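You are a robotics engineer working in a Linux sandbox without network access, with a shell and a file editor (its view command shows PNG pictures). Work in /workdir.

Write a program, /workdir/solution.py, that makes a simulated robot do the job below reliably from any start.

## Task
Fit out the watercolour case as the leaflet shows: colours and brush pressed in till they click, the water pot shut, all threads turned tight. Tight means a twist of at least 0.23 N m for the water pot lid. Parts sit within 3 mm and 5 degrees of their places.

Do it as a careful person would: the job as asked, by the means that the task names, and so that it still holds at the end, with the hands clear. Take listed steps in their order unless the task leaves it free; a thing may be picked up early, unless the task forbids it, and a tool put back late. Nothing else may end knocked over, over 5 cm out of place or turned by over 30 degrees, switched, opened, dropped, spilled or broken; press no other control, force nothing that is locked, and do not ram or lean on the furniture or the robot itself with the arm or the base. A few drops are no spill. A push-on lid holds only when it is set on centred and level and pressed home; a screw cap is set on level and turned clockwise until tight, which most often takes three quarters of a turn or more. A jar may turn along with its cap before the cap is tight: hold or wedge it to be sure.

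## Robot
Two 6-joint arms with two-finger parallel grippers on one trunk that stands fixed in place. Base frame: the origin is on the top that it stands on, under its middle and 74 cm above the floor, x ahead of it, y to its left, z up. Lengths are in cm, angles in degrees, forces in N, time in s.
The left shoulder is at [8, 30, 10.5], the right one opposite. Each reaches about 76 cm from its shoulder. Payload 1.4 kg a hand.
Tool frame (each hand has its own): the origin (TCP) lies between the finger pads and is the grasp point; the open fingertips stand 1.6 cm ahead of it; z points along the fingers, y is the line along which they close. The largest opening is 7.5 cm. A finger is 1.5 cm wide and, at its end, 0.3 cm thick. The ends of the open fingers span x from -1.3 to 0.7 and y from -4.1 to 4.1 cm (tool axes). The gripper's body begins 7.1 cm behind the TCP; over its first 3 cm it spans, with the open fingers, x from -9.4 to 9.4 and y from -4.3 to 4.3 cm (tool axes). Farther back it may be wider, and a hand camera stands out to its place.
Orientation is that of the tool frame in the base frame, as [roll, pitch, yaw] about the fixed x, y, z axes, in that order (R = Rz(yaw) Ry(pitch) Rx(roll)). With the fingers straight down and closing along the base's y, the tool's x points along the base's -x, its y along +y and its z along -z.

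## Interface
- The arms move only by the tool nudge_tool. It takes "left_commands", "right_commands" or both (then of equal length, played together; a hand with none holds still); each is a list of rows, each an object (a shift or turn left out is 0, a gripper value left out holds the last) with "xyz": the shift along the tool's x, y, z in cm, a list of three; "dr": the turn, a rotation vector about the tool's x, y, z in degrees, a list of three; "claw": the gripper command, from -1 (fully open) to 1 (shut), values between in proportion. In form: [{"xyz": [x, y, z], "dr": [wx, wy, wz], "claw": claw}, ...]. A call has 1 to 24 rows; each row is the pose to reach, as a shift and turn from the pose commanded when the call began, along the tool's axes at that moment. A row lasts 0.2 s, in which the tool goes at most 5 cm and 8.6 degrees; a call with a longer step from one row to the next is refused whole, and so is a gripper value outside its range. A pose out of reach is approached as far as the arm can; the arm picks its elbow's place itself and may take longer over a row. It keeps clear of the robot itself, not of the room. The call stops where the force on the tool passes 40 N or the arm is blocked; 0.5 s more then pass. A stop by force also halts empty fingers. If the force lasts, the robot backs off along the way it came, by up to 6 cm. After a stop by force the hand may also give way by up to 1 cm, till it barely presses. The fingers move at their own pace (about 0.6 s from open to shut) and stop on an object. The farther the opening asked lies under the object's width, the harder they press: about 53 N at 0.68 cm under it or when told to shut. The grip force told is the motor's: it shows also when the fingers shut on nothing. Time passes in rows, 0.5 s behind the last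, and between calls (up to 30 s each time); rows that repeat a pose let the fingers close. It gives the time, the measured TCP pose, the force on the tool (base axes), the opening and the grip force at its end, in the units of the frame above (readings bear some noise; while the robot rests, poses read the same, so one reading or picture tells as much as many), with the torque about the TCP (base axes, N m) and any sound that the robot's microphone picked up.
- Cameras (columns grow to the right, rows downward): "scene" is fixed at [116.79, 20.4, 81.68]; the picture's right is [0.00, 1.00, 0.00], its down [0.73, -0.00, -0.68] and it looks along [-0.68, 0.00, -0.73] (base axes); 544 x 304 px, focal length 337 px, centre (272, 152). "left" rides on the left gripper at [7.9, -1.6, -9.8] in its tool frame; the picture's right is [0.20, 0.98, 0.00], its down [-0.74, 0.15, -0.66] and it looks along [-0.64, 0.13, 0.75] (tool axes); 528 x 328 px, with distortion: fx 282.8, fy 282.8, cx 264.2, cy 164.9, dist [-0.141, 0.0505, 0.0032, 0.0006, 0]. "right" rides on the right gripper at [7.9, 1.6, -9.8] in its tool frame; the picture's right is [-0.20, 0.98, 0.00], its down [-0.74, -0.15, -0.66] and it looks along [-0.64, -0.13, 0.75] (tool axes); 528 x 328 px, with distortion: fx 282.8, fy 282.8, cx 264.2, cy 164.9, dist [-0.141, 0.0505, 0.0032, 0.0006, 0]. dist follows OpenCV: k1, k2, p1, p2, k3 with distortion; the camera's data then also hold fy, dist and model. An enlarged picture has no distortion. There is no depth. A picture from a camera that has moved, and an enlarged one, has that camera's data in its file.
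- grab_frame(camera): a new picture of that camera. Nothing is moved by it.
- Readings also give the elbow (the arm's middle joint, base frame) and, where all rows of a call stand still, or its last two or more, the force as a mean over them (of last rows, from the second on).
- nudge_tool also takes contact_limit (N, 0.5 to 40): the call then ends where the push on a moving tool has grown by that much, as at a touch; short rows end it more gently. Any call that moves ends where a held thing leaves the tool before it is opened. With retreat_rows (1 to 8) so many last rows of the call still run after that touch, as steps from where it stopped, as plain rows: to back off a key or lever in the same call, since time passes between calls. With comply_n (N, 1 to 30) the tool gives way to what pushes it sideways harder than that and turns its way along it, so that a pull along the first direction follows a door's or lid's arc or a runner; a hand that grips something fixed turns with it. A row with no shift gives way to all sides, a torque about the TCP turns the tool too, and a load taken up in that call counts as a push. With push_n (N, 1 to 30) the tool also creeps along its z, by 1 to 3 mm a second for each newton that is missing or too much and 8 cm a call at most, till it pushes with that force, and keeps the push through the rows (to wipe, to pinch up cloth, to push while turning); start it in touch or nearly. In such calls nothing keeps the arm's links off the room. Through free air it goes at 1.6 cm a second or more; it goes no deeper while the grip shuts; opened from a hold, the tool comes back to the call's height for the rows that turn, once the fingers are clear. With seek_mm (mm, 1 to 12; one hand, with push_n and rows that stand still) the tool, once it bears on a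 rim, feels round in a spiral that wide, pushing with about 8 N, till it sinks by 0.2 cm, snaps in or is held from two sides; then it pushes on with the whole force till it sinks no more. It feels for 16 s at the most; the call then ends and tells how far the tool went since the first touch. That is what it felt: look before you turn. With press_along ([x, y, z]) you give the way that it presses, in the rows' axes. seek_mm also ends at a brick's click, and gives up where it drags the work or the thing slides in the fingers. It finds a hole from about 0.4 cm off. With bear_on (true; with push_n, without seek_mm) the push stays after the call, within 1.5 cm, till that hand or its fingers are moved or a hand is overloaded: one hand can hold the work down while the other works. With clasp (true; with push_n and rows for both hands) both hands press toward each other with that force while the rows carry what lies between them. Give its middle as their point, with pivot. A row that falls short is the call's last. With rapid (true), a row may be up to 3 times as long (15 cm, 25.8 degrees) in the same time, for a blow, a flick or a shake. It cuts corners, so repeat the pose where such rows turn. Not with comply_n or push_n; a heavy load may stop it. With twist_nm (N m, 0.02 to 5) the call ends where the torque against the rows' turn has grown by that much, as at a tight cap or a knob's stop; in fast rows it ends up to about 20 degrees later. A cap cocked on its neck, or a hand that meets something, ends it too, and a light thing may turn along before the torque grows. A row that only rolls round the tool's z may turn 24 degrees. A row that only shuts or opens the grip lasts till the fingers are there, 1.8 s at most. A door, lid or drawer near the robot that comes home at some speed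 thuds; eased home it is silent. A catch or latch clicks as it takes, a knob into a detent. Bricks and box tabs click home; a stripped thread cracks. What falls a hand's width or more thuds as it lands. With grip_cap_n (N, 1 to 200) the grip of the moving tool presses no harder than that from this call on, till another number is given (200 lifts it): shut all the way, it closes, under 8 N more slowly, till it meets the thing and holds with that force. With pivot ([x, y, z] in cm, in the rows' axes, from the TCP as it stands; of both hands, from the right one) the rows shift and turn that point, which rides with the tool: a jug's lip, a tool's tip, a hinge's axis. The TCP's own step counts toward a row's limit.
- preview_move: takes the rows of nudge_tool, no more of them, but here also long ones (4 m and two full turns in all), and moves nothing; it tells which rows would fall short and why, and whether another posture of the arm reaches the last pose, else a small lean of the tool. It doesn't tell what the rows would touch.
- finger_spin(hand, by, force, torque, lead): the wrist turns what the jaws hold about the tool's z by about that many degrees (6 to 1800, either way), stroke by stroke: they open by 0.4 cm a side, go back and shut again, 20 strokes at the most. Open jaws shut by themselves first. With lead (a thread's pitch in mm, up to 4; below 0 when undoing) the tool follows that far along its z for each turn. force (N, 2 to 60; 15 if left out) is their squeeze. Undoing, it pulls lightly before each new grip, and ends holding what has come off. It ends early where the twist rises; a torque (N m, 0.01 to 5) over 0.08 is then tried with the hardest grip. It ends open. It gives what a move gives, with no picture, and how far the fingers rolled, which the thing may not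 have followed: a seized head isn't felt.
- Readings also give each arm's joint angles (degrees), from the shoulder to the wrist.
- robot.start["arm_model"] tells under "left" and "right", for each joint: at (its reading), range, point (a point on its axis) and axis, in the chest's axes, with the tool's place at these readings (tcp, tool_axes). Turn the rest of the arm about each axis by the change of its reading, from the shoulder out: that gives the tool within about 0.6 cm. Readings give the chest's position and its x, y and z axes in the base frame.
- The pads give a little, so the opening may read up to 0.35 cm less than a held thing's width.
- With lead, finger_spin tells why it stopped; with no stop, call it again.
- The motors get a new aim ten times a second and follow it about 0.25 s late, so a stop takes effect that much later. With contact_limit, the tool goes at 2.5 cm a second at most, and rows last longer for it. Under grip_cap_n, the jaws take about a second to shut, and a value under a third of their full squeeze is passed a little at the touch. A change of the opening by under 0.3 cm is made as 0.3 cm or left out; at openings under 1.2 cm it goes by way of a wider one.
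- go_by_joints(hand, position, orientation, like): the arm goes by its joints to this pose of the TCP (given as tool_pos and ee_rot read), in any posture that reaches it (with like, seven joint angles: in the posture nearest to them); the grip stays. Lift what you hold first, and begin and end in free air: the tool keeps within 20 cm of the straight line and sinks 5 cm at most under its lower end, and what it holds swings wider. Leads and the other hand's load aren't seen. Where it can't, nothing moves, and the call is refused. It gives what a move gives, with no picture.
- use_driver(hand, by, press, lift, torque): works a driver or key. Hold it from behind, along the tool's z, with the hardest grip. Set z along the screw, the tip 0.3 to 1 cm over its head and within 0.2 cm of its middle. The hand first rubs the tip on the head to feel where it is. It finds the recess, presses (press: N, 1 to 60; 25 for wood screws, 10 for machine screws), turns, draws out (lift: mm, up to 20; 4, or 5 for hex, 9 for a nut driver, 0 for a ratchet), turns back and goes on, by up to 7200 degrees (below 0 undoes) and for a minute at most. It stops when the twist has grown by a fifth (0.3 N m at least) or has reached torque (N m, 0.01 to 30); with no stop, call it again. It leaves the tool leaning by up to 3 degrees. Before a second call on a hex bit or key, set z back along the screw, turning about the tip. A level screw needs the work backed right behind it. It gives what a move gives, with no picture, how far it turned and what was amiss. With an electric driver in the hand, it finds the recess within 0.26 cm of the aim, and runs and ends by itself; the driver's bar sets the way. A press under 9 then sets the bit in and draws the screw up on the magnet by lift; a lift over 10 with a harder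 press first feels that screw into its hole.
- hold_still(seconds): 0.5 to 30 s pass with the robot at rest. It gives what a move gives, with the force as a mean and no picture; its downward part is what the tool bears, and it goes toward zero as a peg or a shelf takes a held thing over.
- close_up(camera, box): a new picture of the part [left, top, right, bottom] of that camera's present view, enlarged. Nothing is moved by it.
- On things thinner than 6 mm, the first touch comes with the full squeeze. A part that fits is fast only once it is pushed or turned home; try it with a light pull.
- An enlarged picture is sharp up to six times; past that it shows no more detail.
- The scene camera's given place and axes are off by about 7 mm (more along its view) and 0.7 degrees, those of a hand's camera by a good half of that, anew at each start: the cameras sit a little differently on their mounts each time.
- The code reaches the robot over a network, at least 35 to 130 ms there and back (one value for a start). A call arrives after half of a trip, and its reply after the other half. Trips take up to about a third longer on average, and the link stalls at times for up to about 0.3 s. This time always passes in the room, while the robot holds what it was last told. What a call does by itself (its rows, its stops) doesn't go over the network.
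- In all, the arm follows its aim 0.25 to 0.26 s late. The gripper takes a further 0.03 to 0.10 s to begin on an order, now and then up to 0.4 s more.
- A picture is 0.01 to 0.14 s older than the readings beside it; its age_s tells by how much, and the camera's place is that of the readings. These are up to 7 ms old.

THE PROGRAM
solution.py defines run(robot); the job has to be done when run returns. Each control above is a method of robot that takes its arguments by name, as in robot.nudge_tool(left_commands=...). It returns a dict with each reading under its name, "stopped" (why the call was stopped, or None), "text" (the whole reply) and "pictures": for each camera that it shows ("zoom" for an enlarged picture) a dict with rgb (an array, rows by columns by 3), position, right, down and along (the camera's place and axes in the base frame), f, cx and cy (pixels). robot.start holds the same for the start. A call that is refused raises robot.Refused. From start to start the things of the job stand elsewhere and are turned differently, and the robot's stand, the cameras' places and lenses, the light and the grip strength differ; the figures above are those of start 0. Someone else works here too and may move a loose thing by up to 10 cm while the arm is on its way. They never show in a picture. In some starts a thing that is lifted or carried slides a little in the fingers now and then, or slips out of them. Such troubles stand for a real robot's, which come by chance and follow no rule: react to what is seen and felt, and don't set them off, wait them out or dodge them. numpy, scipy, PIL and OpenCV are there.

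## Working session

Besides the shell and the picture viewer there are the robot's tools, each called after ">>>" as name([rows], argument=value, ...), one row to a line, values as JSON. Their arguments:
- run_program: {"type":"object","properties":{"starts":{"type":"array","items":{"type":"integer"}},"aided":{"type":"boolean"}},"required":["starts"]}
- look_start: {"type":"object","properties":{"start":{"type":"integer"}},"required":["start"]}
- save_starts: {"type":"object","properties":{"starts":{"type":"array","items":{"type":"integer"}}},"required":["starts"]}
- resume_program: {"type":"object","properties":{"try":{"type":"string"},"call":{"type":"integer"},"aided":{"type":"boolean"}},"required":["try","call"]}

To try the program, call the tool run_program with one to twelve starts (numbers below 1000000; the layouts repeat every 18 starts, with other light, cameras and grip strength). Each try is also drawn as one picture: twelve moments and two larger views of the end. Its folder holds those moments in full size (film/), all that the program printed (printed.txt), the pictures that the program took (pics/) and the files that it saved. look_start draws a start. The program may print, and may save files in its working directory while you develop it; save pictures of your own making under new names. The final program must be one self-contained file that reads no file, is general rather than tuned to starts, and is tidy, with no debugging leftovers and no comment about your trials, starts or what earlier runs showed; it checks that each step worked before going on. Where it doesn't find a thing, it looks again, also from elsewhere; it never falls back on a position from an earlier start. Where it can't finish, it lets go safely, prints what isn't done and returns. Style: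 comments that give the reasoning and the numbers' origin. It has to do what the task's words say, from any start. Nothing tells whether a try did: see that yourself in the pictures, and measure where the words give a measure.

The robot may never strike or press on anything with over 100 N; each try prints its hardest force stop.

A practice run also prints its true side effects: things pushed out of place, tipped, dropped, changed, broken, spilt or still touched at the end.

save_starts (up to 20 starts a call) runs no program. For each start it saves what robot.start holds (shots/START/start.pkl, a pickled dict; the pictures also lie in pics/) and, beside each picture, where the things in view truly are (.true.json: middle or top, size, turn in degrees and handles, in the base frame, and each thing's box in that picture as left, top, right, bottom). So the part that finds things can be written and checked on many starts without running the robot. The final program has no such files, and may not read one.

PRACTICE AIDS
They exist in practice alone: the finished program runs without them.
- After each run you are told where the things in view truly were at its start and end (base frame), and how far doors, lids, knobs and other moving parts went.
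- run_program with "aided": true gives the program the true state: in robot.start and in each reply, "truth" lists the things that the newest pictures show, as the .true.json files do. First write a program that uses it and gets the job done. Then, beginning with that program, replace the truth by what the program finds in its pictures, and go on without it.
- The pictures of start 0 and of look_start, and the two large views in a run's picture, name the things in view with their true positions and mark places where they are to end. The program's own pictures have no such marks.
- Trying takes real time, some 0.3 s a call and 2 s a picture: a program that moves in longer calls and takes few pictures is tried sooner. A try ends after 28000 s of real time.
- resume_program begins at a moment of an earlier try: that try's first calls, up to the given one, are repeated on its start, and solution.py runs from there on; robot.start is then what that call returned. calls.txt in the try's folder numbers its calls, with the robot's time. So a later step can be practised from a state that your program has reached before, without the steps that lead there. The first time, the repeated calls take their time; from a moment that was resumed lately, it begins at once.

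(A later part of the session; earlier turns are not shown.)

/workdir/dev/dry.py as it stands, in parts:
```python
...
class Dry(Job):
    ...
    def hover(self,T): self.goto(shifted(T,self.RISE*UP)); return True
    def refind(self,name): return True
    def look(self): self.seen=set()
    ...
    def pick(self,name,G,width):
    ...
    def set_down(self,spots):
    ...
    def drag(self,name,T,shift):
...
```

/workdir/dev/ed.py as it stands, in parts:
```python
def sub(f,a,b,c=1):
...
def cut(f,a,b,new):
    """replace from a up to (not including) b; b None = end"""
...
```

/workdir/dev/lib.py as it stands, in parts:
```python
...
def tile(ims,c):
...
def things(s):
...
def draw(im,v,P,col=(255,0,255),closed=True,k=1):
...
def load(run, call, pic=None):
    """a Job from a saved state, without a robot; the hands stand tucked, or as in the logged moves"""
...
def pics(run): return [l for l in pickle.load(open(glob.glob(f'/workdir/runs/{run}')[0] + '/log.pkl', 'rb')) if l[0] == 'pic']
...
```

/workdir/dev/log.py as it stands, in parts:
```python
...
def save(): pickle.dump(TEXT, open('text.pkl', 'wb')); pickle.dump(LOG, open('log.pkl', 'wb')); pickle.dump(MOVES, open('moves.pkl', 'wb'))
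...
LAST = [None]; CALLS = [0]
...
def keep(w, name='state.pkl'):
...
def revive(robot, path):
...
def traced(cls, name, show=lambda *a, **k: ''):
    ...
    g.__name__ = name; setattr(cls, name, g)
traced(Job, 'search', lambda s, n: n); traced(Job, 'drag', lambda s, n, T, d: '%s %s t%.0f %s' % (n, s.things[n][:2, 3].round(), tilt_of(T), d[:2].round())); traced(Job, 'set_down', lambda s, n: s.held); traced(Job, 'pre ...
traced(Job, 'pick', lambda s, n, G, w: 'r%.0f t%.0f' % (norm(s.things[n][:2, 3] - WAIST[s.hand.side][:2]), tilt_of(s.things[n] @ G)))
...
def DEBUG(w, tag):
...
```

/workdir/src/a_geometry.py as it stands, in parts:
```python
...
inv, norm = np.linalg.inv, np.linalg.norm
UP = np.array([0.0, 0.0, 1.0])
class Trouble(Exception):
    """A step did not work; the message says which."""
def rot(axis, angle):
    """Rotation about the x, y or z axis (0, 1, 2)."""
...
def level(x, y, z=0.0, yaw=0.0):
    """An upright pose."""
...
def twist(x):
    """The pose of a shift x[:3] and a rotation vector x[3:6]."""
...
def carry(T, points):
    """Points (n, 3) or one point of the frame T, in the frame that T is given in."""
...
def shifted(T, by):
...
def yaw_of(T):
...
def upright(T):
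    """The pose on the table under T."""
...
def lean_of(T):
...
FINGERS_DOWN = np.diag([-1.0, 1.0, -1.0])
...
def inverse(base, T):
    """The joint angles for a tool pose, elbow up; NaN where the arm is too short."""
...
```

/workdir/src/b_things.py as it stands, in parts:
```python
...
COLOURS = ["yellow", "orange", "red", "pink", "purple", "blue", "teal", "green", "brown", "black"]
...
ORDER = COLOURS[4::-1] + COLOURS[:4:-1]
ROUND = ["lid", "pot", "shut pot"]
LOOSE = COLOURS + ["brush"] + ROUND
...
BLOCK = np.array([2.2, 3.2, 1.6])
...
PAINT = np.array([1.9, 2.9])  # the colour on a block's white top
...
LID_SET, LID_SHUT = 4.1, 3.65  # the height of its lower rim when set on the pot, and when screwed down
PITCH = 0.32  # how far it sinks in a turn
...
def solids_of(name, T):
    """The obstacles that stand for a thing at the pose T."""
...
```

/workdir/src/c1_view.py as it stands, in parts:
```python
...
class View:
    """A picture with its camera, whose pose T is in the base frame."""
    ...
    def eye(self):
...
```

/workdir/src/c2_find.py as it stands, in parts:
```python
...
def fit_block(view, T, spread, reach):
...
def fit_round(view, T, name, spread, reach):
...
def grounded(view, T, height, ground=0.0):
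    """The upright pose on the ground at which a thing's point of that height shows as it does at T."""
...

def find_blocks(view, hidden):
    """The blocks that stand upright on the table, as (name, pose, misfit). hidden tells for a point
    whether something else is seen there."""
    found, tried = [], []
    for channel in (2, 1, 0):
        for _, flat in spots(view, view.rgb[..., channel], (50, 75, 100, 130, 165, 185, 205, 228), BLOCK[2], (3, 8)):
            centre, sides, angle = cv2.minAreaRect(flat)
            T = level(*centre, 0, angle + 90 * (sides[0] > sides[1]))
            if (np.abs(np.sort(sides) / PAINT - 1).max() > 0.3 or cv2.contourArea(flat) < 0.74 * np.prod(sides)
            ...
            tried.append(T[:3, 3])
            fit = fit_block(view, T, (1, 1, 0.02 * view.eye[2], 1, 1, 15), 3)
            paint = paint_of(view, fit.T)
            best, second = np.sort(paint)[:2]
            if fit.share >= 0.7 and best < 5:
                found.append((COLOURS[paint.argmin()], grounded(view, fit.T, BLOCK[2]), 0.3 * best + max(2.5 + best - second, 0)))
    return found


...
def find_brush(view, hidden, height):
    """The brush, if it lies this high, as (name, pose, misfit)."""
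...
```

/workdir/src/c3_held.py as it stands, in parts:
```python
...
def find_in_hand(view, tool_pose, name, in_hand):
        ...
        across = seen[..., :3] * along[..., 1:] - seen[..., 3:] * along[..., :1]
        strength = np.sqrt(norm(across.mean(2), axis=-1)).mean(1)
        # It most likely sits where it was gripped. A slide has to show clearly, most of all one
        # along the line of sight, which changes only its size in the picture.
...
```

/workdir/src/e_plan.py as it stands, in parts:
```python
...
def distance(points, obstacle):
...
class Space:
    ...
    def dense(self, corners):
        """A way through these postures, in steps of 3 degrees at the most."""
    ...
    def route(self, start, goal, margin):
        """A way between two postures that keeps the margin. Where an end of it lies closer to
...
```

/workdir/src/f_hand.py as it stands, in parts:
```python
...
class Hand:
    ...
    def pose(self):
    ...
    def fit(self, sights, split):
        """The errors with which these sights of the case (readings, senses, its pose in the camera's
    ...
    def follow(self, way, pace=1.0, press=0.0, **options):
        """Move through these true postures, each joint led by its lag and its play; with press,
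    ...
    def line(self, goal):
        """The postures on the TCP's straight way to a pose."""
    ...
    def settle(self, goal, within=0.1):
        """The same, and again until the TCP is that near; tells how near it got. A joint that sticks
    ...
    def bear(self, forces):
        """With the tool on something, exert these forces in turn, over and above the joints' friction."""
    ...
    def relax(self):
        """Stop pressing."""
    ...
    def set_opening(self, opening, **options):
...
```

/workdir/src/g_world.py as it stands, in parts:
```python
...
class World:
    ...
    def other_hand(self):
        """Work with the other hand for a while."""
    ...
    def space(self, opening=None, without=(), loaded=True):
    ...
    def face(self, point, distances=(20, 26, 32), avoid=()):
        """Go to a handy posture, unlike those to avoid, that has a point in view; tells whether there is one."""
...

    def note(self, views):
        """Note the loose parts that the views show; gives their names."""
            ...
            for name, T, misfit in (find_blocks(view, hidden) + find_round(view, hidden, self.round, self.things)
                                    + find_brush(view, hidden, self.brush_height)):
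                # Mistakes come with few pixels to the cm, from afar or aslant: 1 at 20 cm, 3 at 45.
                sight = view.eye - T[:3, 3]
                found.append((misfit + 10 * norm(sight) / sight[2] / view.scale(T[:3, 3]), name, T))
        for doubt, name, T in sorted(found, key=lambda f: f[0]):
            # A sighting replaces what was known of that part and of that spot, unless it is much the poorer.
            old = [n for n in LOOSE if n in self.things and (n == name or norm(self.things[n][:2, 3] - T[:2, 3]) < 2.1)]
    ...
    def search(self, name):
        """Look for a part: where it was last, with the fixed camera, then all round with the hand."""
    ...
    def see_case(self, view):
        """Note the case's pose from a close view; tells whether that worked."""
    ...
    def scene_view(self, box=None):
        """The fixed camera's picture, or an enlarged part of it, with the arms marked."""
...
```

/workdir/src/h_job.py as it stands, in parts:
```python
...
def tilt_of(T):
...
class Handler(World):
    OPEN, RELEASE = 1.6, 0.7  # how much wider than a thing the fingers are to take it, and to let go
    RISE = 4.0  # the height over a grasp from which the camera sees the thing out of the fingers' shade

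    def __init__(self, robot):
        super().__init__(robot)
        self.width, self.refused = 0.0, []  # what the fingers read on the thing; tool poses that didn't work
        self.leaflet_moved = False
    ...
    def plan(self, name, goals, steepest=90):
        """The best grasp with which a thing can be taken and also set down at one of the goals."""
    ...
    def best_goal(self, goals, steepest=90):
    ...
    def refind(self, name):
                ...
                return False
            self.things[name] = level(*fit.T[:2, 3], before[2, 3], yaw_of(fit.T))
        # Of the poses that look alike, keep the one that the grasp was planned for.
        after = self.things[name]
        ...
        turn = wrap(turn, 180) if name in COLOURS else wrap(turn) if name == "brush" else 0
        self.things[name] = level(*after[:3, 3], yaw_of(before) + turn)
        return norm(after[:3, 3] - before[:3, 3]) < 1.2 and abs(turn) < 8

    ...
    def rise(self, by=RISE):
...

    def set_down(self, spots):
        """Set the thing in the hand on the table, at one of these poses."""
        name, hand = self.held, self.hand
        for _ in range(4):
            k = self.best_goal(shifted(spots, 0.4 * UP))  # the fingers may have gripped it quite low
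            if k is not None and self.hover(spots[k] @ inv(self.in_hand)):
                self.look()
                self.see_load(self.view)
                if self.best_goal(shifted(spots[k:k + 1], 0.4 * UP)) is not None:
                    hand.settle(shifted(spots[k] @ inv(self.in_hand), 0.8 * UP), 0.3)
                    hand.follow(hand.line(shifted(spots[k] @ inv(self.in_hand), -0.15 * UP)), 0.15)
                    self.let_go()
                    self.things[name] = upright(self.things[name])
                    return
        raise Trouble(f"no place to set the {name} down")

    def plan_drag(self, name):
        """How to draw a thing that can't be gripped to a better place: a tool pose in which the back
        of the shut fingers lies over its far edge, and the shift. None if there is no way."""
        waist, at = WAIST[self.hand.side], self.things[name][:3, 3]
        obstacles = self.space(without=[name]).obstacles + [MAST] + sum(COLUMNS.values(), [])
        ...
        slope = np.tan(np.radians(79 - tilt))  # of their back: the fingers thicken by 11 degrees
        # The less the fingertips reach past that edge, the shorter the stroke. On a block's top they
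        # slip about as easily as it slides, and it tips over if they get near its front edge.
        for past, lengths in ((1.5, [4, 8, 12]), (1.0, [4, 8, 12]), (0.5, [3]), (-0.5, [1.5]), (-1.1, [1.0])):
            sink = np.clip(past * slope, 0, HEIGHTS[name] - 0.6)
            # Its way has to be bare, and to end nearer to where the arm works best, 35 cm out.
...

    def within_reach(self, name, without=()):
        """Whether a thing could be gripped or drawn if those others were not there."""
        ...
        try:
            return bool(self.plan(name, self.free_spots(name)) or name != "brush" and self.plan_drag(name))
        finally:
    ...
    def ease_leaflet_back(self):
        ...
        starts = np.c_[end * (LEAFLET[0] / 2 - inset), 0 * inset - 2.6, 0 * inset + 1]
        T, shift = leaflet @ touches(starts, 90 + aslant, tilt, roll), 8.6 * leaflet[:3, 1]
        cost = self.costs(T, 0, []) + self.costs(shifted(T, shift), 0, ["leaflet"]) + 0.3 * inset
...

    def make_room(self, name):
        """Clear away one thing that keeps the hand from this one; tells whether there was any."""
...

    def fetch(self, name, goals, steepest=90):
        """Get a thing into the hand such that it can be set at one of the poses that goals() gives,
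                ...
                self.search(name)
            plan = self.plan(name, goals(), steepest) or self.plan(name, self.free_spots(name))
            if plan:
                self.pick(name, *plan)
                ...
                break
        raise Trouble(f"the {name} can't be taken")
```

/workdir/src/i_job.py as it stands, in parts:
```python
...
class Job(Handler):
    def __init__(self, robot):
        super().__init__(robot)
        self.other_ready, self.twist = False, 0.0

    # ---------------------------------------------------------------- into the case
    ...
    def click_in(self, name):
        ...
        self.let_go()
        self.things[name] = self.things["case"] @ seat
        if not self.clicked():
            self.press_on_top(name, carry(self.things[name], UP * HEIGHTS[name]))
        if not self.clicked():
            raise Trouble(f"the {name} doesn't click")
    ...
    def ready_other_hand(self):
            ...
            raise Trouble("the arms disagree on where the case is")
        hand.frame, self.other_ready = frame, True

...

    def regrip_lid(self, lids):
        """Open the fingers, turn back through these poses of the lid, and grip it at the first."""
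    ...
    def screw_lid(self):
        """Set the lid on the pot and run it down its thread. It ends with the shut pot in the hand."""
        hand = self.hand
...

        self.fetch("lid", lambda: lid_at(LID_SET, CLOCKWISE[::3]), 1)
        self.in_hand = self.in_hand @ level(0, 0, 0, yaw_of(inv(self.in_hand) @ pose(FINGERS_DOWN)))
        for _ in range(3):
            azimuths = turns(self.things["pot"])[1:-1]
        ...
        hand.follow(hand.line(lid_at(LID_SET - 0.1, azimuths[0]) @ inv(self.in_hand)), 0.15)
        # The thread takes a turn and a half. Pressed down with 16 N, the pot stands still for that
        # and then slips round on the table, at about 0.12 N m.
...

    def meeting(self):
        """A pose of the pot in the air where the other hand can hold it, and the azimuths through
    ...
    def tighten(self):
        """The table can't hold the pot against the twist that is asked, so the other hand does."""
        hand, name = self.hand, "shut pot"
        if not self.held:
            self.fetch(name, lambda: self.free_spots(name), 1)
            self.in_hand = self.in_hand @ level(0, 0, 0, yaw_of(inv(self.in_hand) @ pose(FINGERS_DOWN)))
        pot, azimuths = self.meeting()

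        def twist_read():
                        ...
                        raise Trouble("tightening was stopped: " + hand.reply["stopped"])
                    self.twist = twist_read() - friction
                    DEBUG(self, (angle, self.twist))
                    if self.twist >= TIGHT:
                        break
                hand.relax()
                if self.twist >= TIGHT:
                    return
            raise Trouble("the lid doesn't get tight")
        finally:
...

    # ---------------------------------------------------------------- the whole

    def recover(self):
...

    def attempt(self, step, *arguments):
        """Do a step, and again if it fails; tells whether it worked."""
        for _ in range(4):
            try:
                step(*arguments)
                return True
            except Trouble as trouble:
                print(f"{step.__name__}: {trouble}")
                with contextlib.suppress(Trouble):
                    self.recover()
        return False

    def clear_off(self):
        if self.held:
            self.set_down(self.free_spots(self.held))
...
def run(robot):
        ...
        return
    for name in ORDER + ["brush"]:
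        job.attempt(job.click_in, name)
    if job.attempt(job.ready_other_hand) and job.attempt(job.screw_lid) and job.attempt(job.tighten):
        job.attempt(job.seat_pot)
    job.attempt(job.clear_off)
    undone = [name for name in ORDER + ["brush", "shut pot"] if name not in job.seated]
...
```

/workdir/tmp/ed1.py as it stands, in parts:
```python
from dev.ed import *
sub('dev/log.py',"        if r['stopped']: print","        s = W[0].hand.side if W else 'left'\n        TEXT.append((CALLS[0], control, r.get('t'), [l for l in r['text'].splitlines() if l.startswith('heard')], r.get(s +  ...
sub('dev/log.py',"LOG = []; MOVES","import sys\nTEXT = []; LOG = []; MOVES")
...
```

```bash
cd /workdir && cat > tmp/e1.py <<'EOF'
from dev.ed import *
sub('c2_find','if fit.share >= 0.7 and best < 5:','if fit.share >= 0.7 and best < 5.5:')
sub('g_world','''                sight = view.eye - T[:3, 3]
''','''                sight = view.eye - T[:3, 3]
                if name in self.things and norm(self.things[name][:2, 3] - T[:2, 3]) < 2.1:
                    misfit = min(misfit, 0.5)  # two sightings agree on it
''')
sub('c3_held','''        strength = np.sqrt(norm(across.mean(2), axis=-1)).mean(1)
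''','''        strengths = np.sqrt(norm(across.mean(2), axis=-1))
        if name in COLOURS:  # seen edge on, its top's front and back must not claim the same step
            strengths[:, 1] *= np.minimum(np.abs(np.cross(along[:, 0, 2], at[:, 1, 2] - at[:, 0, 2])) / 5, 1)
        strength = strengths.mean(1)
''')
EOF
./py tmp/e1.py; ./py tmp/q12.py 042_start56 041_start57 2>&1 | sed 's/-0.0/0/g; s/0\.0\b/0/g; s/0\././g' | cut -c1-260 | head -16; python3 -c "import numpy; print(numpy.__version__)"
```

```text
 042_start56
  purp t10: [.59 d0,0 dz 0>0 T2>4/2] [.62 d0,0 dz -.1>-.1 T0>0/2]
  red t5: [.59 d.1,0 dz -.1>-.1 T0>2/0] [.59 d0,0 dz -.1>-.1 T0>0/2] [.61 d0,0 dz 0>0 T0>0/2] [.59 d0,0 dz -.1>-.1 T0>0/2]
  oran t0: [.48 d0,0 dz 0>0 T1>1/1] [.52 d0,0 dz 0>0 T0>0/1] [.52 d0,0 dz -.1>-.1 T0>0/1]
  yell t5: [.46 d0,0 dz 0>0 T1>1/1] [.49 d0,0 dz 0>0 T0>0/1] [.49 d0,0 dz 0>0 T1>1/1]
  blac t15: [.66 d0,0 dz -.2>-.2 T1>3/1] [.68 d0,0 dz -.1>-.1 T1>1/3]
  brow t40: [.45 d0,0 dz 0>0 T0>0/1] [.61 d0,0 dz 0>0 T1>2/1] [.64 d0,0 dz -.1>-.2 T0>1/2] [.63 d0,0 dz 0>0 T0>0/3]
  gree t5: [.59 d0,0 dz 0>0 T1>1/1] [.62 d0,0 dz 0>0 T0>2/1]
  teal t15: [.57 d.1,0 dz 0>-.1 T1>1/1] [.55 d0,0 dz 0>0 T0>0/1] [.57 d0,0 dz 0>0 T0>0/1] [.54 d0,0 dz 0>0 T0>0/1]
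  blue t45: [.47 d-.1,-.1 dz -.2>0 T1>1/1] [.57 d0,0 dz 0>0 T1>1/1] [.61 d0,0 dz 0>0 T0>2/2] [.61 d0,0 dz 0>0 T1>1/4] [.61 d0,0 dz -.1>-.1 T0>0/4]
 041_start57
  purp t10: [.64 d0,0 dz 0>0 T0>2/1] [.68 d0,0 dz 0>0 T0>0/2]
  pink t30: [.45 d0,0 dz 0>0 T0>0/0] [.54 d0,0 dz 0>0 T0>0/0] [.53 d0,0 dz 0>0 T0>1/0]
  red t5: [.61 d0,0 dz -.1>-.1 T0>2/0] [.67 d0,0 dz 0>0 T1>1/3]
  oran t0: [.59 d.1,0 dz -.1>-.1 T1>1/1] [.61 d0,0 dz -.1>-.1 T1>1/2]
2.3.5
```

```bash
cd /workdir && cat > tmp/e1.py <<'EOF'
from dev.ed import *
sub('c3_held','''np.minimum(np.abs(np.cross(along[:, 0, 2], at[:, 1, 2] - at[:, 0, 2])) / 5, 1)''','''np.minimum(np.abs(at[:, 1, :, 1] - at[:, 0, :, 1]).mean(1) / 5, 1)''')
sub('h_job','''    RISE = 4.0  # the height over a grasp from which the camera sees the thing out of the fingers' shade
''','''    RISE = 4.0  # the height over a grasp from which the camera sees the thing out of the fingers' shade
    # Strokes that draw a thing nearer: how far the fingertips reach past its far edge, and lengths.
    # On a block's top they slip about as easily as it slides, and it tips if they get near its front.
    HOOKS, NUDGES = ((1.5, [4, 8, 12]), (1.0, [4, 8, 12]), (0.5, [3])), ((-0.5, [1.5]), (-1.1, [1.0]))
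''')
sub('h_job','''    def plan_drag(self, name):''','''    def plan_drag(self, name, strokes):''')
sub('h_job','''        # The less the fingertips reach past that edge, the shorter the stroke. On a block's top they
        # slip about as easily as it slides, and it tips over if they get near its front edge.
        for past, lengths in ((1.5, [4, 8, 12]), (1.0, [4, 8, 12]), (0.5, [3]), (-0.5, [1.5]), (-1.1, [1.0])):
''','''        for past, lengths in strokes if name != "brush" else ():
''')
sub('h_job','''    def within_reach(self, name, without=()):''','''    def within_reach(self, name, strokes, without=()):''')
sub('h_job','''or name != "brush" and self.plan_drag(name))''','''or self.plan_drag(name, strokes))''')
sub('h_job','8.6 * leaflet[:3, 1]','8.4 * leaflet[:3, 1]')
cut('h_job','''    def make_room(self, name):''','''    def fetch(self''','''    def put_aside(self, name, away_from):
        """Move a thing to a free spot, 15 cm from that point if there is one."""
        def spots():
            spots = self.free_spots(name)
            away = norm(spots[:, :3, 3] - away_from, axis=1)
            return spots[away > min(15, away.max() - 1)]

        self.fetch(name, spots)
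        self.set_down(spots())

    def bring_within_reach(self, name):
        """Do one thing toward gripping what can't be gripped now: draw it nearer, or clear the way."""
        if plan := self.plan_drag(name, self.HOOKS):
            return self.drag(name, *plan)
        if self.face(self.things[name][:3, 3]) and not self.refind(name):
            return None  # it lies elsewhere, so plan anew
        at = self.things[name][:3, 3]
        near = {n: norm(T[:3, 3] - at) for n, T in self.things.items() if n in LOOSE and n not in {name, *self.seated}}
        near = sorted((n for n in near if near[n] < 20), key=near.get)
        movable = [n for n in near if n != "brush" and self.within_reach(n, self.HOOKS)]
        for strokes in (self.HOOKS, self.NUDGES):
            if plan := self.plan_drag(name, strokes):
                return self.drag(name, *plan)
            if movable and self.within_reach(name, strokes, near):
                return self.put_aside(next((n for n in movable if self.within_reach(name, strokes, [n])), movable[0]), at)
        if self.leaflet_moved or not self.within_reach(name, self.HOOKS + self.NUDGES, near + ["leaflet"]):
            raise Trouble(f"the {name} is out of reach")
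        return self.ease_leaflet_back()

''')
cut('h_job','''            plan = self.plan(name, goals(), steepest) or self.plan(name, self.free_spots(name))
            if plan:''','''        raise Trouble(f"the {name} can't be taken")''','''            if plan := self.plan(name, goals(), steepest) or self.plan(name, self.free_spots(name)):
                self.pick(name, *plan)
            else:
                self.bring_within_reach(name)
''')
cut('h_job','''    def set_down(self, spots):''','''    def plan_drag(''','''    def set_down(self, spots):
        """Set the thing in the hand on the table, at one of these poses. If it sits so askew that
        the hand can't bring it down level, it is set on an edge, and falls flat."""
        name, hand = self.held, self.hand
        for lean in (0, 0, 0, 10, 20, 30, 45):
            goals = (spots[:, None] @ [twist([0, 0, 2 * np.sin(np.radians(lean)), *(angle * self.in_hand[1, :3])])
                                       for angle in {lean, -lean}]).reshape(-1, 4, 4)
            k = self.best_goal(shifted(goals, 0.4 * UP))  # the fingers may have gripped it quite low
            if k is not None and self.hover(goals[k] @ inv(self.in_hand)):
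                self.look()
                self.see_load(self.view)
                if self.best_goal(shifted(goals[k:k + 1], 0.4 * UP)) is not None:
                    hand.settle(shifted(goals[k] @ inv(self.in_hand), 0.8 * UP), 0.3)
                    hand.follow(hand.line(shifted(goals[k] @ inv(self.in_hand), -0.15 * UP)), 0.15)
                    self.let_go()
                    self.things[name] = upright(self.things[name])
                    return
        raise Trouble(f"no place to set the {name} down")

''')
sub('dev/log.py',"traced(Job, 'make_room', lambda s, n: n)","traced(Job, 'put_aside', lambda s, n, a: n)")
EOF
./py tmp/e1.py; cat dev/ed.py; grep -n "make_room\|plan_drag\|within_reach" dev/dry*.py; ./py dev/dry.py 0 2 5 8 9 12 15 6 7 10 2>&1 | cut -c1-400
```

```text
def sub(f,a,b,c=1):
    f='/workdir/src/'+f+'.py' if '/' not in f else f
    s=open(f).read(); assert a in s,(f,a); assert c!=1 or s.count(a)==1,(f,a,s.count(a)); open(f,'w').write(s.replace(a,b))
def cut(f,a,b,new):
    """replace from a up to (not including) b; b None = end"""
    f='/workdir/src/'+f+'.py' if '/' not in f else f
    s=open(f).read(); i=s.index(a); j=len(s) if b is None else s.index(b,i+1); open(f,'w').write(s[:i]+new+s[j:])
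0 drag pink r64 t42 L8; pink t35; brown t40; down brown; drag blue r76 t66 L1; drag blue r74 t66 L8; drag blue r69 t54 L12; down pot; lid t40; down lid; turns 22; down shut pot (4s)
2 drag pink r68 t60 L3; drag pink r65 t51 L4; drag pink r61 t36 L4; pink t35; brown t40; down brown; LEAFLET True; drag blue r71 t60 L4; drag blue r68 t51 L12; pot t40; down pot; drag lid r66 t48 L12; down lid; turns 23; down shut pot (6s)
5 drag pink r66 t51 L12; pink t40; down pink; brown t35; drag blue r70 t54 L12; blue t40; down blue; down pot; lid t35; down lid; turns 22; down shut pot (2s)
8 drag pink r64 t42 L12; brown t40; down brown; drag blue r68 t48 L12; blue t40; down blue; down pot; lid t40; down lid; turns 23; down shut pot (2s)
9 LEAFLET True; pink t45; down pink; drag blue r73 t66 L12; drag blue r63 t42 L12; down pot; lid t45; down lid; turns 23; down shut pot (7s)
12 drag pink r68 t48 L12; drag brown r66 t42 L12; drag blue r76 t66 L2; drag blue r75 t66 L3; drag blue r73 t66 L12; blue t40; down blue; down pot; drag lid r66 t48 L12; down lid; turns 22; down shut pot (5s)
15 drag pink r65 t48 L12; pink t35; drag brown r58 t42 L12; LEAFLET True; drag blue r68 t48 L12; down pot; lid t45; down lid; turns 23; down shut pot (9s)
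6 drag black r32 t30 L4; turns 23; down shut pot (1s)
7 drag yellow r26 t42 L4; turns 23; down shut pot (2s)
10 turns 23; down shut pot (1s)
```

```bash
cd /workdir && cat > tmp/q17.py <<'EOF'
from dev.lib import *
w=load('042_start56',62)
print({n:w.things[n][:2,3].round(1) for n in ('pink','pot','lid','brown','blue')})
w.face=lambda *a:False
w.drag=lambda n,T,s:print('drag',n,'%.0f'%tilt_of(T),s)
w.put_aside=lambda n,a:print('aside',n)
w.bring_within_reach('pink')
del w.things['pot']; w.bring_within_reach('pink')
EOF
./py tmp/q17.py; sed -n 1,70p dev/dry.py | head -40
```

```text
{'pink': array([72.7, 41. ]), 'pot': array([67.4, 35.5]), 'lid': array([67.8, 51.1]), 'brown': array([60.4, 42.1]), 'blue': array([71.8, 56.4])}
aside pot
drag pink 54 [-11.32  -3.99  -0.  ]
# planner-only runs: things are teleported, ways are planned but nothing is seen or felt
from dev.lib import *
class Dry(Job):
    def say(self,*a): self.log.append(' '.join(str(x) for x in a))
    def goto(self,T): self.travel(inverse(self.hand.base,T))
    def travel(self,q,margin=2.0):
        if leeway(q)<0: raise Trouble('reach')
        way=self.space().route(self.hand.q,q,margin); self.put(q)
    def put(self,q):
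        h=self.hand; h.read=q-joint_errors(h.errors,q,h.sense)
    def hover(self,T): self.goto(shifted(T,self.RISE*UP)); return True
    def refind(self,name): return True
    def look(self): self.seen=set()
    def see_leaflet(self): self.say('LEAFLET', self.face(carry(self.things["leaflet"], [0, 4, 8]), (32, 40)))
    def pick(self,name,G,width):
        self.hand.opening=width+self.OPEN
        if not self.approach(name,G): raise Trouble('approach')
        if tilt_of(self.things[name]@G)>31: self.say(name,'t%.0f'%tilt_of(self.things[name]@G))
        del self.things[name]; self.held,self.in_hand=name,inv(G); self.hand.opening=self.width=width
    def set_down(self,spots):
        k=self.best_goal(shifted(spots,0.4*UP))
        if k is None: raise Trouble('no spot')
        self.hover(spots[k]@inv(self.in_hand)); self.say('down',self.held); self.things[self.held]=spots[k]; self.held=None
    def drag(self,name,T,shift):
        self.hand.opening=0
        if not self.approach(name,inv(self.things[name])@T): raise Trouble('approach')
        self.say('drag',name,'r%.0f t%.0f L%.0f'%(norm(self.things[name][:2,3]-WAIST[self.hand.side][:2]),tilt_of(T),norm(shift)))
        self.things[name]=shifted(self.things[name],shift); self.put(inverse(self.hand.base,shifted(T,shift+4*UP)))
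    def place(self,name,seats):
        G,widths=grasps_of(name)
        possible=self.costs((self.things["case"]@seats[:2,None]@G).reshape(-1,4,4),widths.min()+self.RELEASE,[name])<np.inf
        if not possible.any(): raise Trouble('place out of reach')
        steepest=max(np.resize(tilt_of(G),len(possible))[possible].min()+11,31)
        seat=seats[self.fetch(name,lambda:self.things['case']@seats,steepest)]
        self.hover(self.things['case']@seat@inv(self.in_hand)); self.things[name]=self.things['case']@seat; self.held=None; self.seated.add(name)
    def lid(self):
        def turns(pot): return self.turns_at(level(*pot[:2,3]),['pot','lid'])
        if len(turns(self.things['pot']))<14:
            spots=self.free_spots('pot').reshape(-1,12,4,4); room=np.array([len(turns(s[0])) for s in spots]); spots=spots[room>=min(room.max(),16)].reshape(-1,4,4)
            self.fetch('pot',lambda:spots); self.set_down(spots)
```

```bash
cd /workdir && cat > tmp/e1.py <<'EOF'
from dev.ed import *
sub('c2_find','''def find_blocks(view, hidden):
    """The blocks that stand upright on the table, as (name, pose, misfit). hidden tells for a point
    whether something else is seen there."""
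    found, tried = [], []
''','''def find_blocks(view, hidden, fallen=False):
    """The blocks that stand upright on the table, or those that have fallen onto the case and lie
    higher and perhaps aslant, as (name, pose, misfit). hidden tells for a point whether something
    else is seen there."""
    found, tried = [], []
    ground, spread = (2.0, (1, 1, 1, 15, 15, 15)) if fallen else (0.0, (1, 1, 0.02 * view.eye[2], 1, 1, 15))
''')
sub('c2_find','228), BLOCK[2], (3, 8)):','228), ground + BLOCK[2], (3, 8)):')
sub('c2_find','T = level(*centre, 0, angle + 90 * (sides[0] > sides[1]))','T = level(*centre, ground, angle + 90 * (sides[0] > sides[1]))')
sub('c2_find','fit = fit_block(view, T, (1, 1, 0.02 * view.eye[2], 1, 1, 15), 3)','fit = fit_block(view, T, spread, 3 + 2 * fallen)')
sub('c2_find','''                found.append((COLOURS[paint.argmin()], grounded(view, fit.T, BLOCK[2]), 0.3''','''                T = fit.T if fallen else grounded(view, fit.T, BLOCK[2])
                found.append((COLOURS[paint.argmin()], T, 0.3''')
sub('g_world','''    def note(self, views):''','''    def fallen_blocks(self, view):
        """The lost blocks that a near view shows on the case. Only their size in the picture tells
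        their height, and sets them apart from the wells' labels, which seem to lie under the table."""
        lost, board = self.lost_at.keys() & set(COLOURS) - self.seated, solids_of("case", self.things["case"])[0]

        def elsewhere(point):
            return distance(point * [1, 1, 0], board) > 1.5 or norm(point - view.eye) > 38

        return [(name, T, misfit) for name, T, misfit in (find_blocks(view, elsewhere, True) if lost else [])
                if name in lost and T[2, 3] > 0.4]

    def note(self, views):''')
sub('g_world','''                                    + find_brush(view, hidden, self.brush_height)):''','''                                    + find_brush(view, hidden, self.brush_height) + self.fallen_blocks(view)):''')
sub('h_job','''            self.things[name] = level(*fit.T[:2, 3], before[2, 3], yaw_of(fit.T))
''','''            self.things[name] = pose(rot(2, yaw_of(fit.T) - yaw_of(before)) @ before[:3, :3], [*fit.T[:2, 3], before[2, 3]])
''')
sub('h_job','''        self.things[name] = level(*after[:3, 3], yaw_of(before) + turn)
''','''        self.things[name] = after @ level(0, 0, 0, yaw_of(before) + turn - yaw_of(after))
''')
EOF
./py tmp/e1.py
cat > dev/e20.py <<'EOF'

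# drops blocks on purpose while they are carried, and lets the job recover
DROP = [None]; RNG = np.random.default_rng(int(open('/workdir/tmp/seed').read()) if False else 1)
_travel = Job.travel
def _dtravel(self, q, margin=2.0):
    if not (self.held and DROP[0]): return _travel(self, q, margin)
    hand = self.hand; way = self.space().route(hand.q, q, margin); DROP[0] -= 1
    if len(way) < 6: way = self.space().dense([hand.q, q + [RNG.choice([-14, 14]), 0, 0, 0, 0, 0]])
    k = max(int(len(way) * RNG.uniform(0.3, 1)), 3); real = self.robot.robot
    class Proxy:
        Refused = real.Refused
        def __getattr__(s, n):
            if n != 'nudge_tool': return getattr(real, n)
            def f(**a):
                rows = a[hand.side + '_commands']
                if len(rows) < 24:
                    for r in rows[-3:]: r['claw'] = 1 - (hand.opening + 0.7) / 3.75
                return real.nudge_tool(**a)
            return f
    self.robot.robot = Proxy(); hand.follow(way[:k]); self.robot.robot = real
    hand.set_opening(0); at = hand.pose[:3, 3]
    self.robot.hold_still(seconds=1); v = self.scene_view()
    B = [x for x in LAST[0] if x['name'] == 'watercolour block']; taken = [self.things[n][:2, 3] for n in COLOURS if n in self.things]
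    B.sort(key=lambda x: -min(min(norm(np.array(x['centre'][:2]) - p) for p in taken), 2) + 0.05 * norm(np.array(x['centre'][:2]) - at[:2]))
    print('\n  DROP', CALLS[0], self.held, at.round(1), '->', B[0]['centre'], 'tilt', B[0]['tilt'], end='')
    raise Trouble('dropped')
Job.travel = _dtravel
def run(robot):
    w = revive(robot, '/workdir/runs/041_start54/state_0199.pkl')
    try:
        for name in ('black', 'green', 'teal', 'brown'):
            DROP[0] = 3
            w.attempt(w.click_in, name)
    finally: keep(w); save()
EOF
./mk dev/log.py dev/e20.py; grep -n "revive" dev/e1[5-9].py | head -3
```

```text
dev/e15.py:2:    w = revive(robot, '/workdir/runs/027_start41/state_0032.pkl'); h = w.hand; h.grip = 1; print(h.opening)
dev/e17.py:2:    w = revive(robot, '/workdir/runs/033_start0/state.pkl'); h = w.hand; h.grip = 1
dev/e18.py:2:    w = revive(robot, '/workdir/runs/033_start4/state.pkl'); h = w.hand; h.grip = 1
```

>>> resume_program(try="041_start54", call=199, aided=true)

```text
start 54: the program ran to its end; ended at 646 s after 410 calls; force stops 0; side effects: none; picture: runs/043_start54/film.png
truly, at the start (base frame, cm): watercolour case middle [46.6, 30.1, 1.5], turned 45.0 degrees; water pot middle [57.9, 46.5, 2.2], turned 51.0 degrees; watercolour block middle [51.6, 10.6, 0.8], turned 32.0 degrees; watercolour block middle [34.1, 2.2, 0.8], turned 56.0 degrees; watercolour block middle [24.4, 10.3, 0.8], turned 75.0 degrees; watercolour block middle [68.8, 44.0, 0.8], turned 57.0 degrees; watercolour block middle [81.0, 39.8, 0.8], turned 73.0 degrees; watercolour block middle [35.4, 13.5, 0.8], turned 72.0 degrees; watercolour block middle [27.0, 16.9, 0.8], turned 21.0 degrees; watercolour block middle [64.9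, 30.8, 0.8], turned 37.0 degrees; watercolour block middle [29.0, -5.3, 0.8], turned 57.0 degrees; water pot lid middle [59.9, 59.4, 0.7], turned -116.0 degrees; travel brush middle [45.1, 46.8, 1.8], turned 47.0 degrees; brush rest middle [44.6, 46.3, 0.9], turned 47.0 degrees; watercolour leaflet middle [29.2, 56.3, 13.3], turned 39.0 degrees
truly, at the end (base frame, cm): watercolour case middle [46.7, 30.1, 1.5], turned 45.0 degrees; water pot middle [57.9, 46.5, 2.2], turned 51.0 degrees; watercolour block middle [35.8, 25.5, 1.9], turned 45.0 degrees; watercolour block middle [46.9, 36.5, 1.9], turned -134.0 degrees; watercolour block middle [81.0, 39.8, 0.8], turned 73.0 degrees; watercolour block middle [45.0, 27.3, 1.9], turned 45.0 degrees; watercolour block middle [57.2, 26.2, 0.8], turned 79.0 degrees; watercolour block middle [51.1, 32.1, 2.4], turned 28.0 degrees; water pot lid middle [59.9, 59.4, 0.7], turned -116.0 degrees; travel brush middle [45.1, 46.8, 1.8], turned 47.0 degrees; brush rest middle [44.6, 46.3, 0.9], turned 47.0 degrees; watercolour leaflet middle [29.2, 56.3, 13.3], turned 39.0 degrees
truly, parts that move: etching press drive gear turns from 0 (shut) to 360 (open) degrees: 0 at the start, 0 to 0 on the way, 0 at the end
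 == 0 240 black . 0 pick r42 t15
  DROP 12 black [47.  17.1  7.4] -> [42.5, 11.1, 0.8] tilt 0click_in: dropped
 . 15 search black . 17 pick r41 t15
  DROP 28 black [50.1 31.6  8.2] -> [51.0, 32.1, 2.4] tilt 180click_in: dropped
 . 29 search blackclick_in: the black is nowhere to be seen
 . 89 search blackclick_in: the black is nowhere to be seen
 == 152 409 green . 152 pick r25 t5
  DROP 164 green [33.6 18.6  7.7] -> [27.0, 16.8, 0.8] tilt 0click_in: dropped
 . 167 search green . 169 pick r25 t5
  DROP 180 green [44.1 26.5  7.8] -> [42.1, 23.4, 2.4] tilt 0click_in: dropped
 . 183 search green . 185 pick r37 t4
  DROP 198 green [42.9 19.7  7.7] -> [42.1, 23.4, 2.4] tilt 0click_in: dropped
 . 201 search green . 203 pick r37 t5 == 224 482 teal . 224 pick r34 t5
  DROP 235 teal [41.1 21.9  7.4] -> [32.4, 13.1, 0.8] tilt 0click_in: dropped
 . 238 search teal . 255 pick r32 t5
  DROP 266 teal [37.9 18.1  7.1] -> [34.4, 13.5, 0.8] tilt 0click_in: dropped
 . 269 search teal . 286 pick r33 t5
  DROP 298 teal [39.7 20.   7.2] -> [37.6, 16.3, 0.8] tilt 0click_in: dropped
 . 301 search teal . 303 pick r35 t5 == 328 571 brown . 328 pick r59 t40 . 339 set_down brown
  DROP 343 brown [56.5 19.   7.6] -> [61.2, 24.9, 0.8] tilt 0click_in: dropped
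 . 346 search brown . 363 pick r56 t30
  DROP 374 brown [50.7 28.6  8.1] -> [51.1, 32.1, 2.4] tilt 180click_in: dropped
 . 375 search brown . 378 pick r41 t5click_in: the grip missed the brown
 . 388 pick r41 t10 . 391 pick r51 t20 . 394 pick r51 t25
  DROP 406 brown [52.2 29.3  8.2] -> [51.1, 32.1, 2.4] tilt 180click_in: dropped
```

```bash
cd /workdir && cat > tmp/q13.py <<'EOF'
from dev.lib import *
P=[p for p in pics('043_start54') if p[4]=='brown']
ims=[]
for k,p in enumerate(P):
    v=View(p[1]); F=[(n,T,m) for n,T,m in find_blocks(v,lambda q:distance(q*[1,1,0],solids_of('case',p[5]['case'])[0])>1.5,True) if n=='brown']
    print(k,'%.0f'%p[9],p[8],p[5].get('brown',np.eye(4))[:3,3],[(T[:3,3],'%.0f %.1f'%(lean_of(T),m)) for n,T,m in F])
    if F and len(ims)<3 and k>4:
        im=v.rgb.copy()
        for n,T,m in F: draw(im,v,carry(T,np.array([[1,1,0],[-1,1,0],[-1,-1,0],[1,-1,0]])*np.r_[PAINT,0]/2+1.6*UP),(0,255,255))
        ims.append(im)
wr(tile(ims,3))
EOF
./py tmp/q13.py | cut -c1-200
```

```text
0 573 None [65.11 30.48  0.  ] []
1 595 None [0. 0. 0.] []
2 601 None [61.46 24.54  0.  ] []
3 616 None [0. 0. 0.] [(array([46.53, 29.14,  1.69]), '16 0.1')]
4 618 None [46.53 29.14  1.69] [(array([47.12, 28.81,  1.26]), '16 0.1')]
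5 627 None [47.12 28.81  1.26] []
6 630 None [57.21 26.09  0.  ] []
7 634 None [57.2  26.14  0.  ] []Traceback (most recent call last):
  File "/workdir/tmp/q13.py", line 11, in <module>
    wr(tile(ims,3))
       ~~~~^^^^^^^
  File "/workdir/dev/lib.py", line 6, in tile
    H=max(i.shape[0] for i in ims);W=max(i.shape[1] for i in ims)
ValueError: max() iterable argument is empty
```

View /workdir/tmp/a.png

```text
The path /workdir/tmp/a.png does not exist. Please provide a valid path.
```

```bash
cd /workdir && sed -i 's/ and k>4//' tmp/q13.py && sed -i 's/if F and len(ims)<3:/if k in (3,4,5):/' tmp/q13.py && ./py tmp/q13.py >/dev/null
```

```text
(no output)
```

View /workdir/tmp/a.png

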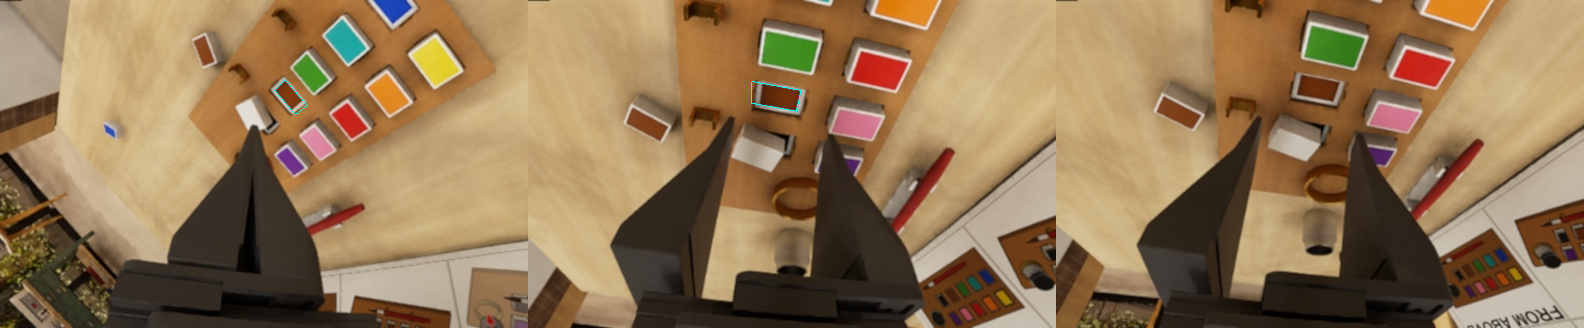

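```bash
cd /workdir && cat > tmp/e1.py <<'EOF'
from dev.ed import *
sub('c2_find','''            if fit.share >= 0.7 and best < 5.5:''','''            if fit.share >= (0.85 if fallen else 0.7) and best < 5.5:  # three sides make 0.8''')
sub('g_world','''        return [(name, T, misfit) for name, T, misfit in (find_blocks''','''        return [(name, T, misfit + 1) for name, T, misfit in (find_blocks''')
# the lid stage
sub('i_job','''        self.other_ready, self.twist = False, 0.0
''','''        self.tight = False
''')
sub('i_job','hand.frame, self.other_ready = frame, True','hand.frame = frame')
cut('i_job','''        # The thread takes a turn and a half.''','''    def meeting(self):''','''        self.round = ["shut pot"]
        try:
            self.run_down(azimuths)
        except Trouble:
            self.let_go()
            raise
        finally:
            self.lost_at["shut pot"] = self.things.pop("pot")[:3, 3]
            self.things.pop("lid", None)
        self.held, self.in_hand = "shut pot", self.in_hand @ level(0, 0, -LID_SHUT)

    def run_down(self, azimuths):
        """The thread takes a turn and a half. Pressed down with 16 N, the pot stands still for that
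        and then slips round on the table, at about 0.12 N m."""
        hand, turned = self.hand, 0
        while turned < 640:
            if turned:
                self.regrip_lid(level(*(hand.pose @ self.in_hand)[:2, 3], max(LID_SET - PITCH * turned / 360, LID_SHUT), azimuths))
                self.in_hand = inv(LID_GRASP)
            hand.bear([-6 * UP])
            way = level(*(hand.pose @ self.in_hand)[:3, 3], azimuths[1:]) @ inv(self.in_hand)
            if hand.follow(inverse(hand.base, way), press=16):
                raise Trouble("turning the lid was stopped: " + hand.reply["stopped"])
            hand.relax()
            turned += azimuths[0] - azimuths[-1]

    def lift_by_lid(self):
        """If the thread has taken, the pot comes along."""
        self.round = ["pot"]
        self.rise(8)
        self.look()
        if "pot" in self.seen:
            self.held, self.round, self.in_hand = "lid", ["lid", "pot"], self.in_hand @ level(0, 0, LID_SHUT)
            raise Trouble("the lid's thread has not taken")
        self.round = ["shut pot"]

''')
sub('i_job','''        """Set the lid on the pot and run it down its thread. It ends with the shut pot in the hand."""''',
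'''        """Set the lid on the pot and run it down its thread. It ends with the fingers still on it."""''')
sub('i_job','''        self.fetch("lid", lambda: lid_at(LID_SET, CLOCKWISE[::3]), 1)
        self.in_hand = self.in_hand @ level(0, 0, 0, yaw_of(inv(self.in_hand) @ pose(FINGERS_DOWN)))
''','''        self.fetch_upright("lid", lambda: lid_at(LID_SET, CLOCKWISE[::3]))
''')
sub('i_job','''    def regrip_lid(self, lids):''','''    def fetch_upright(self, name, goals):
        """Take a round thing with the fingers straight down; its azimuth then counts as the tool's."""
        self.fetch(name, goals, 1)
        self.in_hand = self.in_hand @ level(0, 0, 0, yaw_of(inv(self.in_hand) @ pose(FINGERS_DOWN)))

    def regrip_lid(self, lids):''')
sub('i_job','''        hand, name = self.hand, "shut pot"
        if not self.held:
            self.fetch(name, lambda: self.free_spots(name), 1)
            self.in_hand = self.in_hand @ level(0, 0, 0, yaw_of(inv(self.in_hand) @ pose(FINGERS_DOWN)))
        pot, azimuths = self.meeting()
''','''        hand, (pot, azimuths) = self.hand, self.meeting()
''')
sub('i_job','''                    self.twist = twist_read() - friction
                    DEBUG(self, (angle, self.twist))
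                    if self.twist >= TIGHT:
                        break
                hand.relax()
                if self.twist >= TIGHT:
                    return
''','''                    DEBUG(self, (angle, twist_read() - friction))
                    if twist_read() - friction >= TIGHT:
                        self.tight = True
                        break
                hand.relax()
                if self.tight:
                    return
''')
sub('i_job','''        finally:
            with self.other_hand():
                other.set_opening(7.5)''','''        finally:
            if hand.grip < 1:  # a mishap between two strokes: the pot must not fall
                hand.set_opening(0)
            with self.other_hand():
                other.set_opening(7.5)''')
sub('i_job','''    # ---------------------------------------------------------------- the whole
''','''    def shut_pot(self):
        name = "shut pot"
        if name in self.round and self.held != name:  # after a mishap: see whether the lid is still on
            self.round = ROUND
            with contextlib.suppress(Trouble):
                self.search(name)
            self.round = ["lid", "pot"] if "pot" in self.things else [name]
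        if self.tight:
            return
        if name in self.round:
            self.fetch_upright(name, lambda: self.free_spots(name))
        else:
            self.screw_lid()
        if self.hand.pose[2, 3] < 12:
            self.lift_by_lid()
        self.tighten()

    # ---------------------------------------------------------------- the whole
''')
sub('i_job','''        self.things[name] = self.things["case"] @ seat
        self.seated.add(name)

    # ---------------------------------------------------------------- the lid''','''        # Nothing clicks here, so look. A pot that stood on the ring would be 1.1 cm higher or 0.5 cm off.
        self.look()
        self.see_case(self.view)
        self.things[name] = self.things["case"] @ seat
        fit = fit_round(self.view, self.things[name], name, (0.6, 0.6, 0.6, 0, 0, 0), 14)
        off = carry(inv(self.things[name]), fit.T[:3, 3])
        DEBUG(self, ('seat', fit.share, *off))
        if fit.share < 0.5 or norm(off[:2]) > 0.45 or off[2] > 0.6:
            if fit.share >= 0.5:
                self.things[name] = fit.T
            raise Trouble("the pot doesn't stand in its ring")
        self.seated.add(name)

    # ---------------------------------------------------------------- the lid''')
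cut('i_job','''    def attempt(self, step''','''    def clear_off''','''    def attempt(self, step, *arguments):
        """Do a step, and again if it fails; tells whether it worked."""
        for _ in range(4):
            try:
                step(*arguments)
                return True
            except Exception as trouble:  # a fit that breaks down must not leave a part in the hand either
                print(f"{step.__name__}: {trouble}")
                DEBUG(self, trouble)
                with contextlib.suppress(Trouble):
                    self.recover()
        return False

''')
cut('i_job','''    for name in ORDER + ["brush"]:
        job.attempt''','''    job.attempt(job.clear_off)''','''    # What fails at first gets a second turn, when the table is emptier.
    for name in 2 * ORDER + 2 * ["brush"]:
        if name not in job.seated:
            job.attempt(job.click_in, name)
    if job.attempt(job.ready_other_hand) and job.attempt(job.shut_pot):
        job.attempt(job.seat_pot)
''')
sub('dev/log.py','''    h = w.hand
    print(' %.2f' % tag[1], end='')''','''    if isinstance(tag, Exception):
        if not isinstance(tag, Trouble): print(''.join(traceback.format_exception(tag)[-4:]))
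    else: print('', ','.join('%.2f' % x for x in tag[1:]), end='')''')
sub('dev/log.py',"traced(Job, 'look_at_case')","traced(Job, 'look_at_case'); traced(Job, 'tighten')")
EOF
./py tmp/e1.py; grep -n "self.round" src/*.py | head -20; cat > tmp/q18.py <<'EOF'
from dev.lib import *
w=load('041_start57',None)
print(w.held,tilt_of(inv(w.in_hand)))
spots=w.free_spots('blue')
for lean in (0,10,20):
    goals=(spots[:,None]@[twist([0,0,2*np.sin(np.radians(lean)),*(angle*w.in_hand[1,:3])]) for angle in {lean,-lean}]).reshape(-1,4,4)
    k=w.best_goal(shifted(goals,0.4*UP)); print(lean,k,k is not None and tilt_of(goals[k]@inv(w.in_hand)))
EOF
./py tmp/q18.py
```

```text
src/g_world.py:19:        self.round = ["lid", "pot"]  # till they make up the shut pot
src/g_world.py:117:            for name, T, misfit in (find_blocks(view, hidden) + find_round(view, hidden, self.round, self.things)
src/g_world.py:294:        for name in COLOURS + ["brush"] + self.round:
src/i_job.py:204:        self.round = ["shut pot"]
src/i_job.py:232:        self.round = ["pot"]
src/i_job.py:236:            self.held, self.round, self.in_hand = "lid", ["lid", "pot"], self.in_hand @ level(0, 0, LID_SHUT)
src/i_job.py:238:        self.round = ["shut pot"]
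src/i_job.py:309:        if name in self.round and self.held != name:  # after a mishap: see whether the lid is still on
src/i_job.py:310:            self.round = ROUND
src/i_job.py:313:            self.round = ["lid", "pot"] if "pot" in self.things else [name]
src/i_job.py:316:        if name in self.round:
blue 52.684400416127616
0 None False
10 28 42.684400416127616
20 10 32.68440041612762
```

```bash
cd /workdir && cat > tmp/e1.py <<'EOF'
from dev.ed import *
sub('i_job','''        self.round = ["pot"]
        self.rise(8)
''','''        self.rise(8)
        self.round = ["pot"]
''')
EOF
./py tmp/e1.py; ./mk dev/log.py; python3 -m pyflakes solution.py 2>&1 | head
```

```text
python3.13: No module named pyflakes
```

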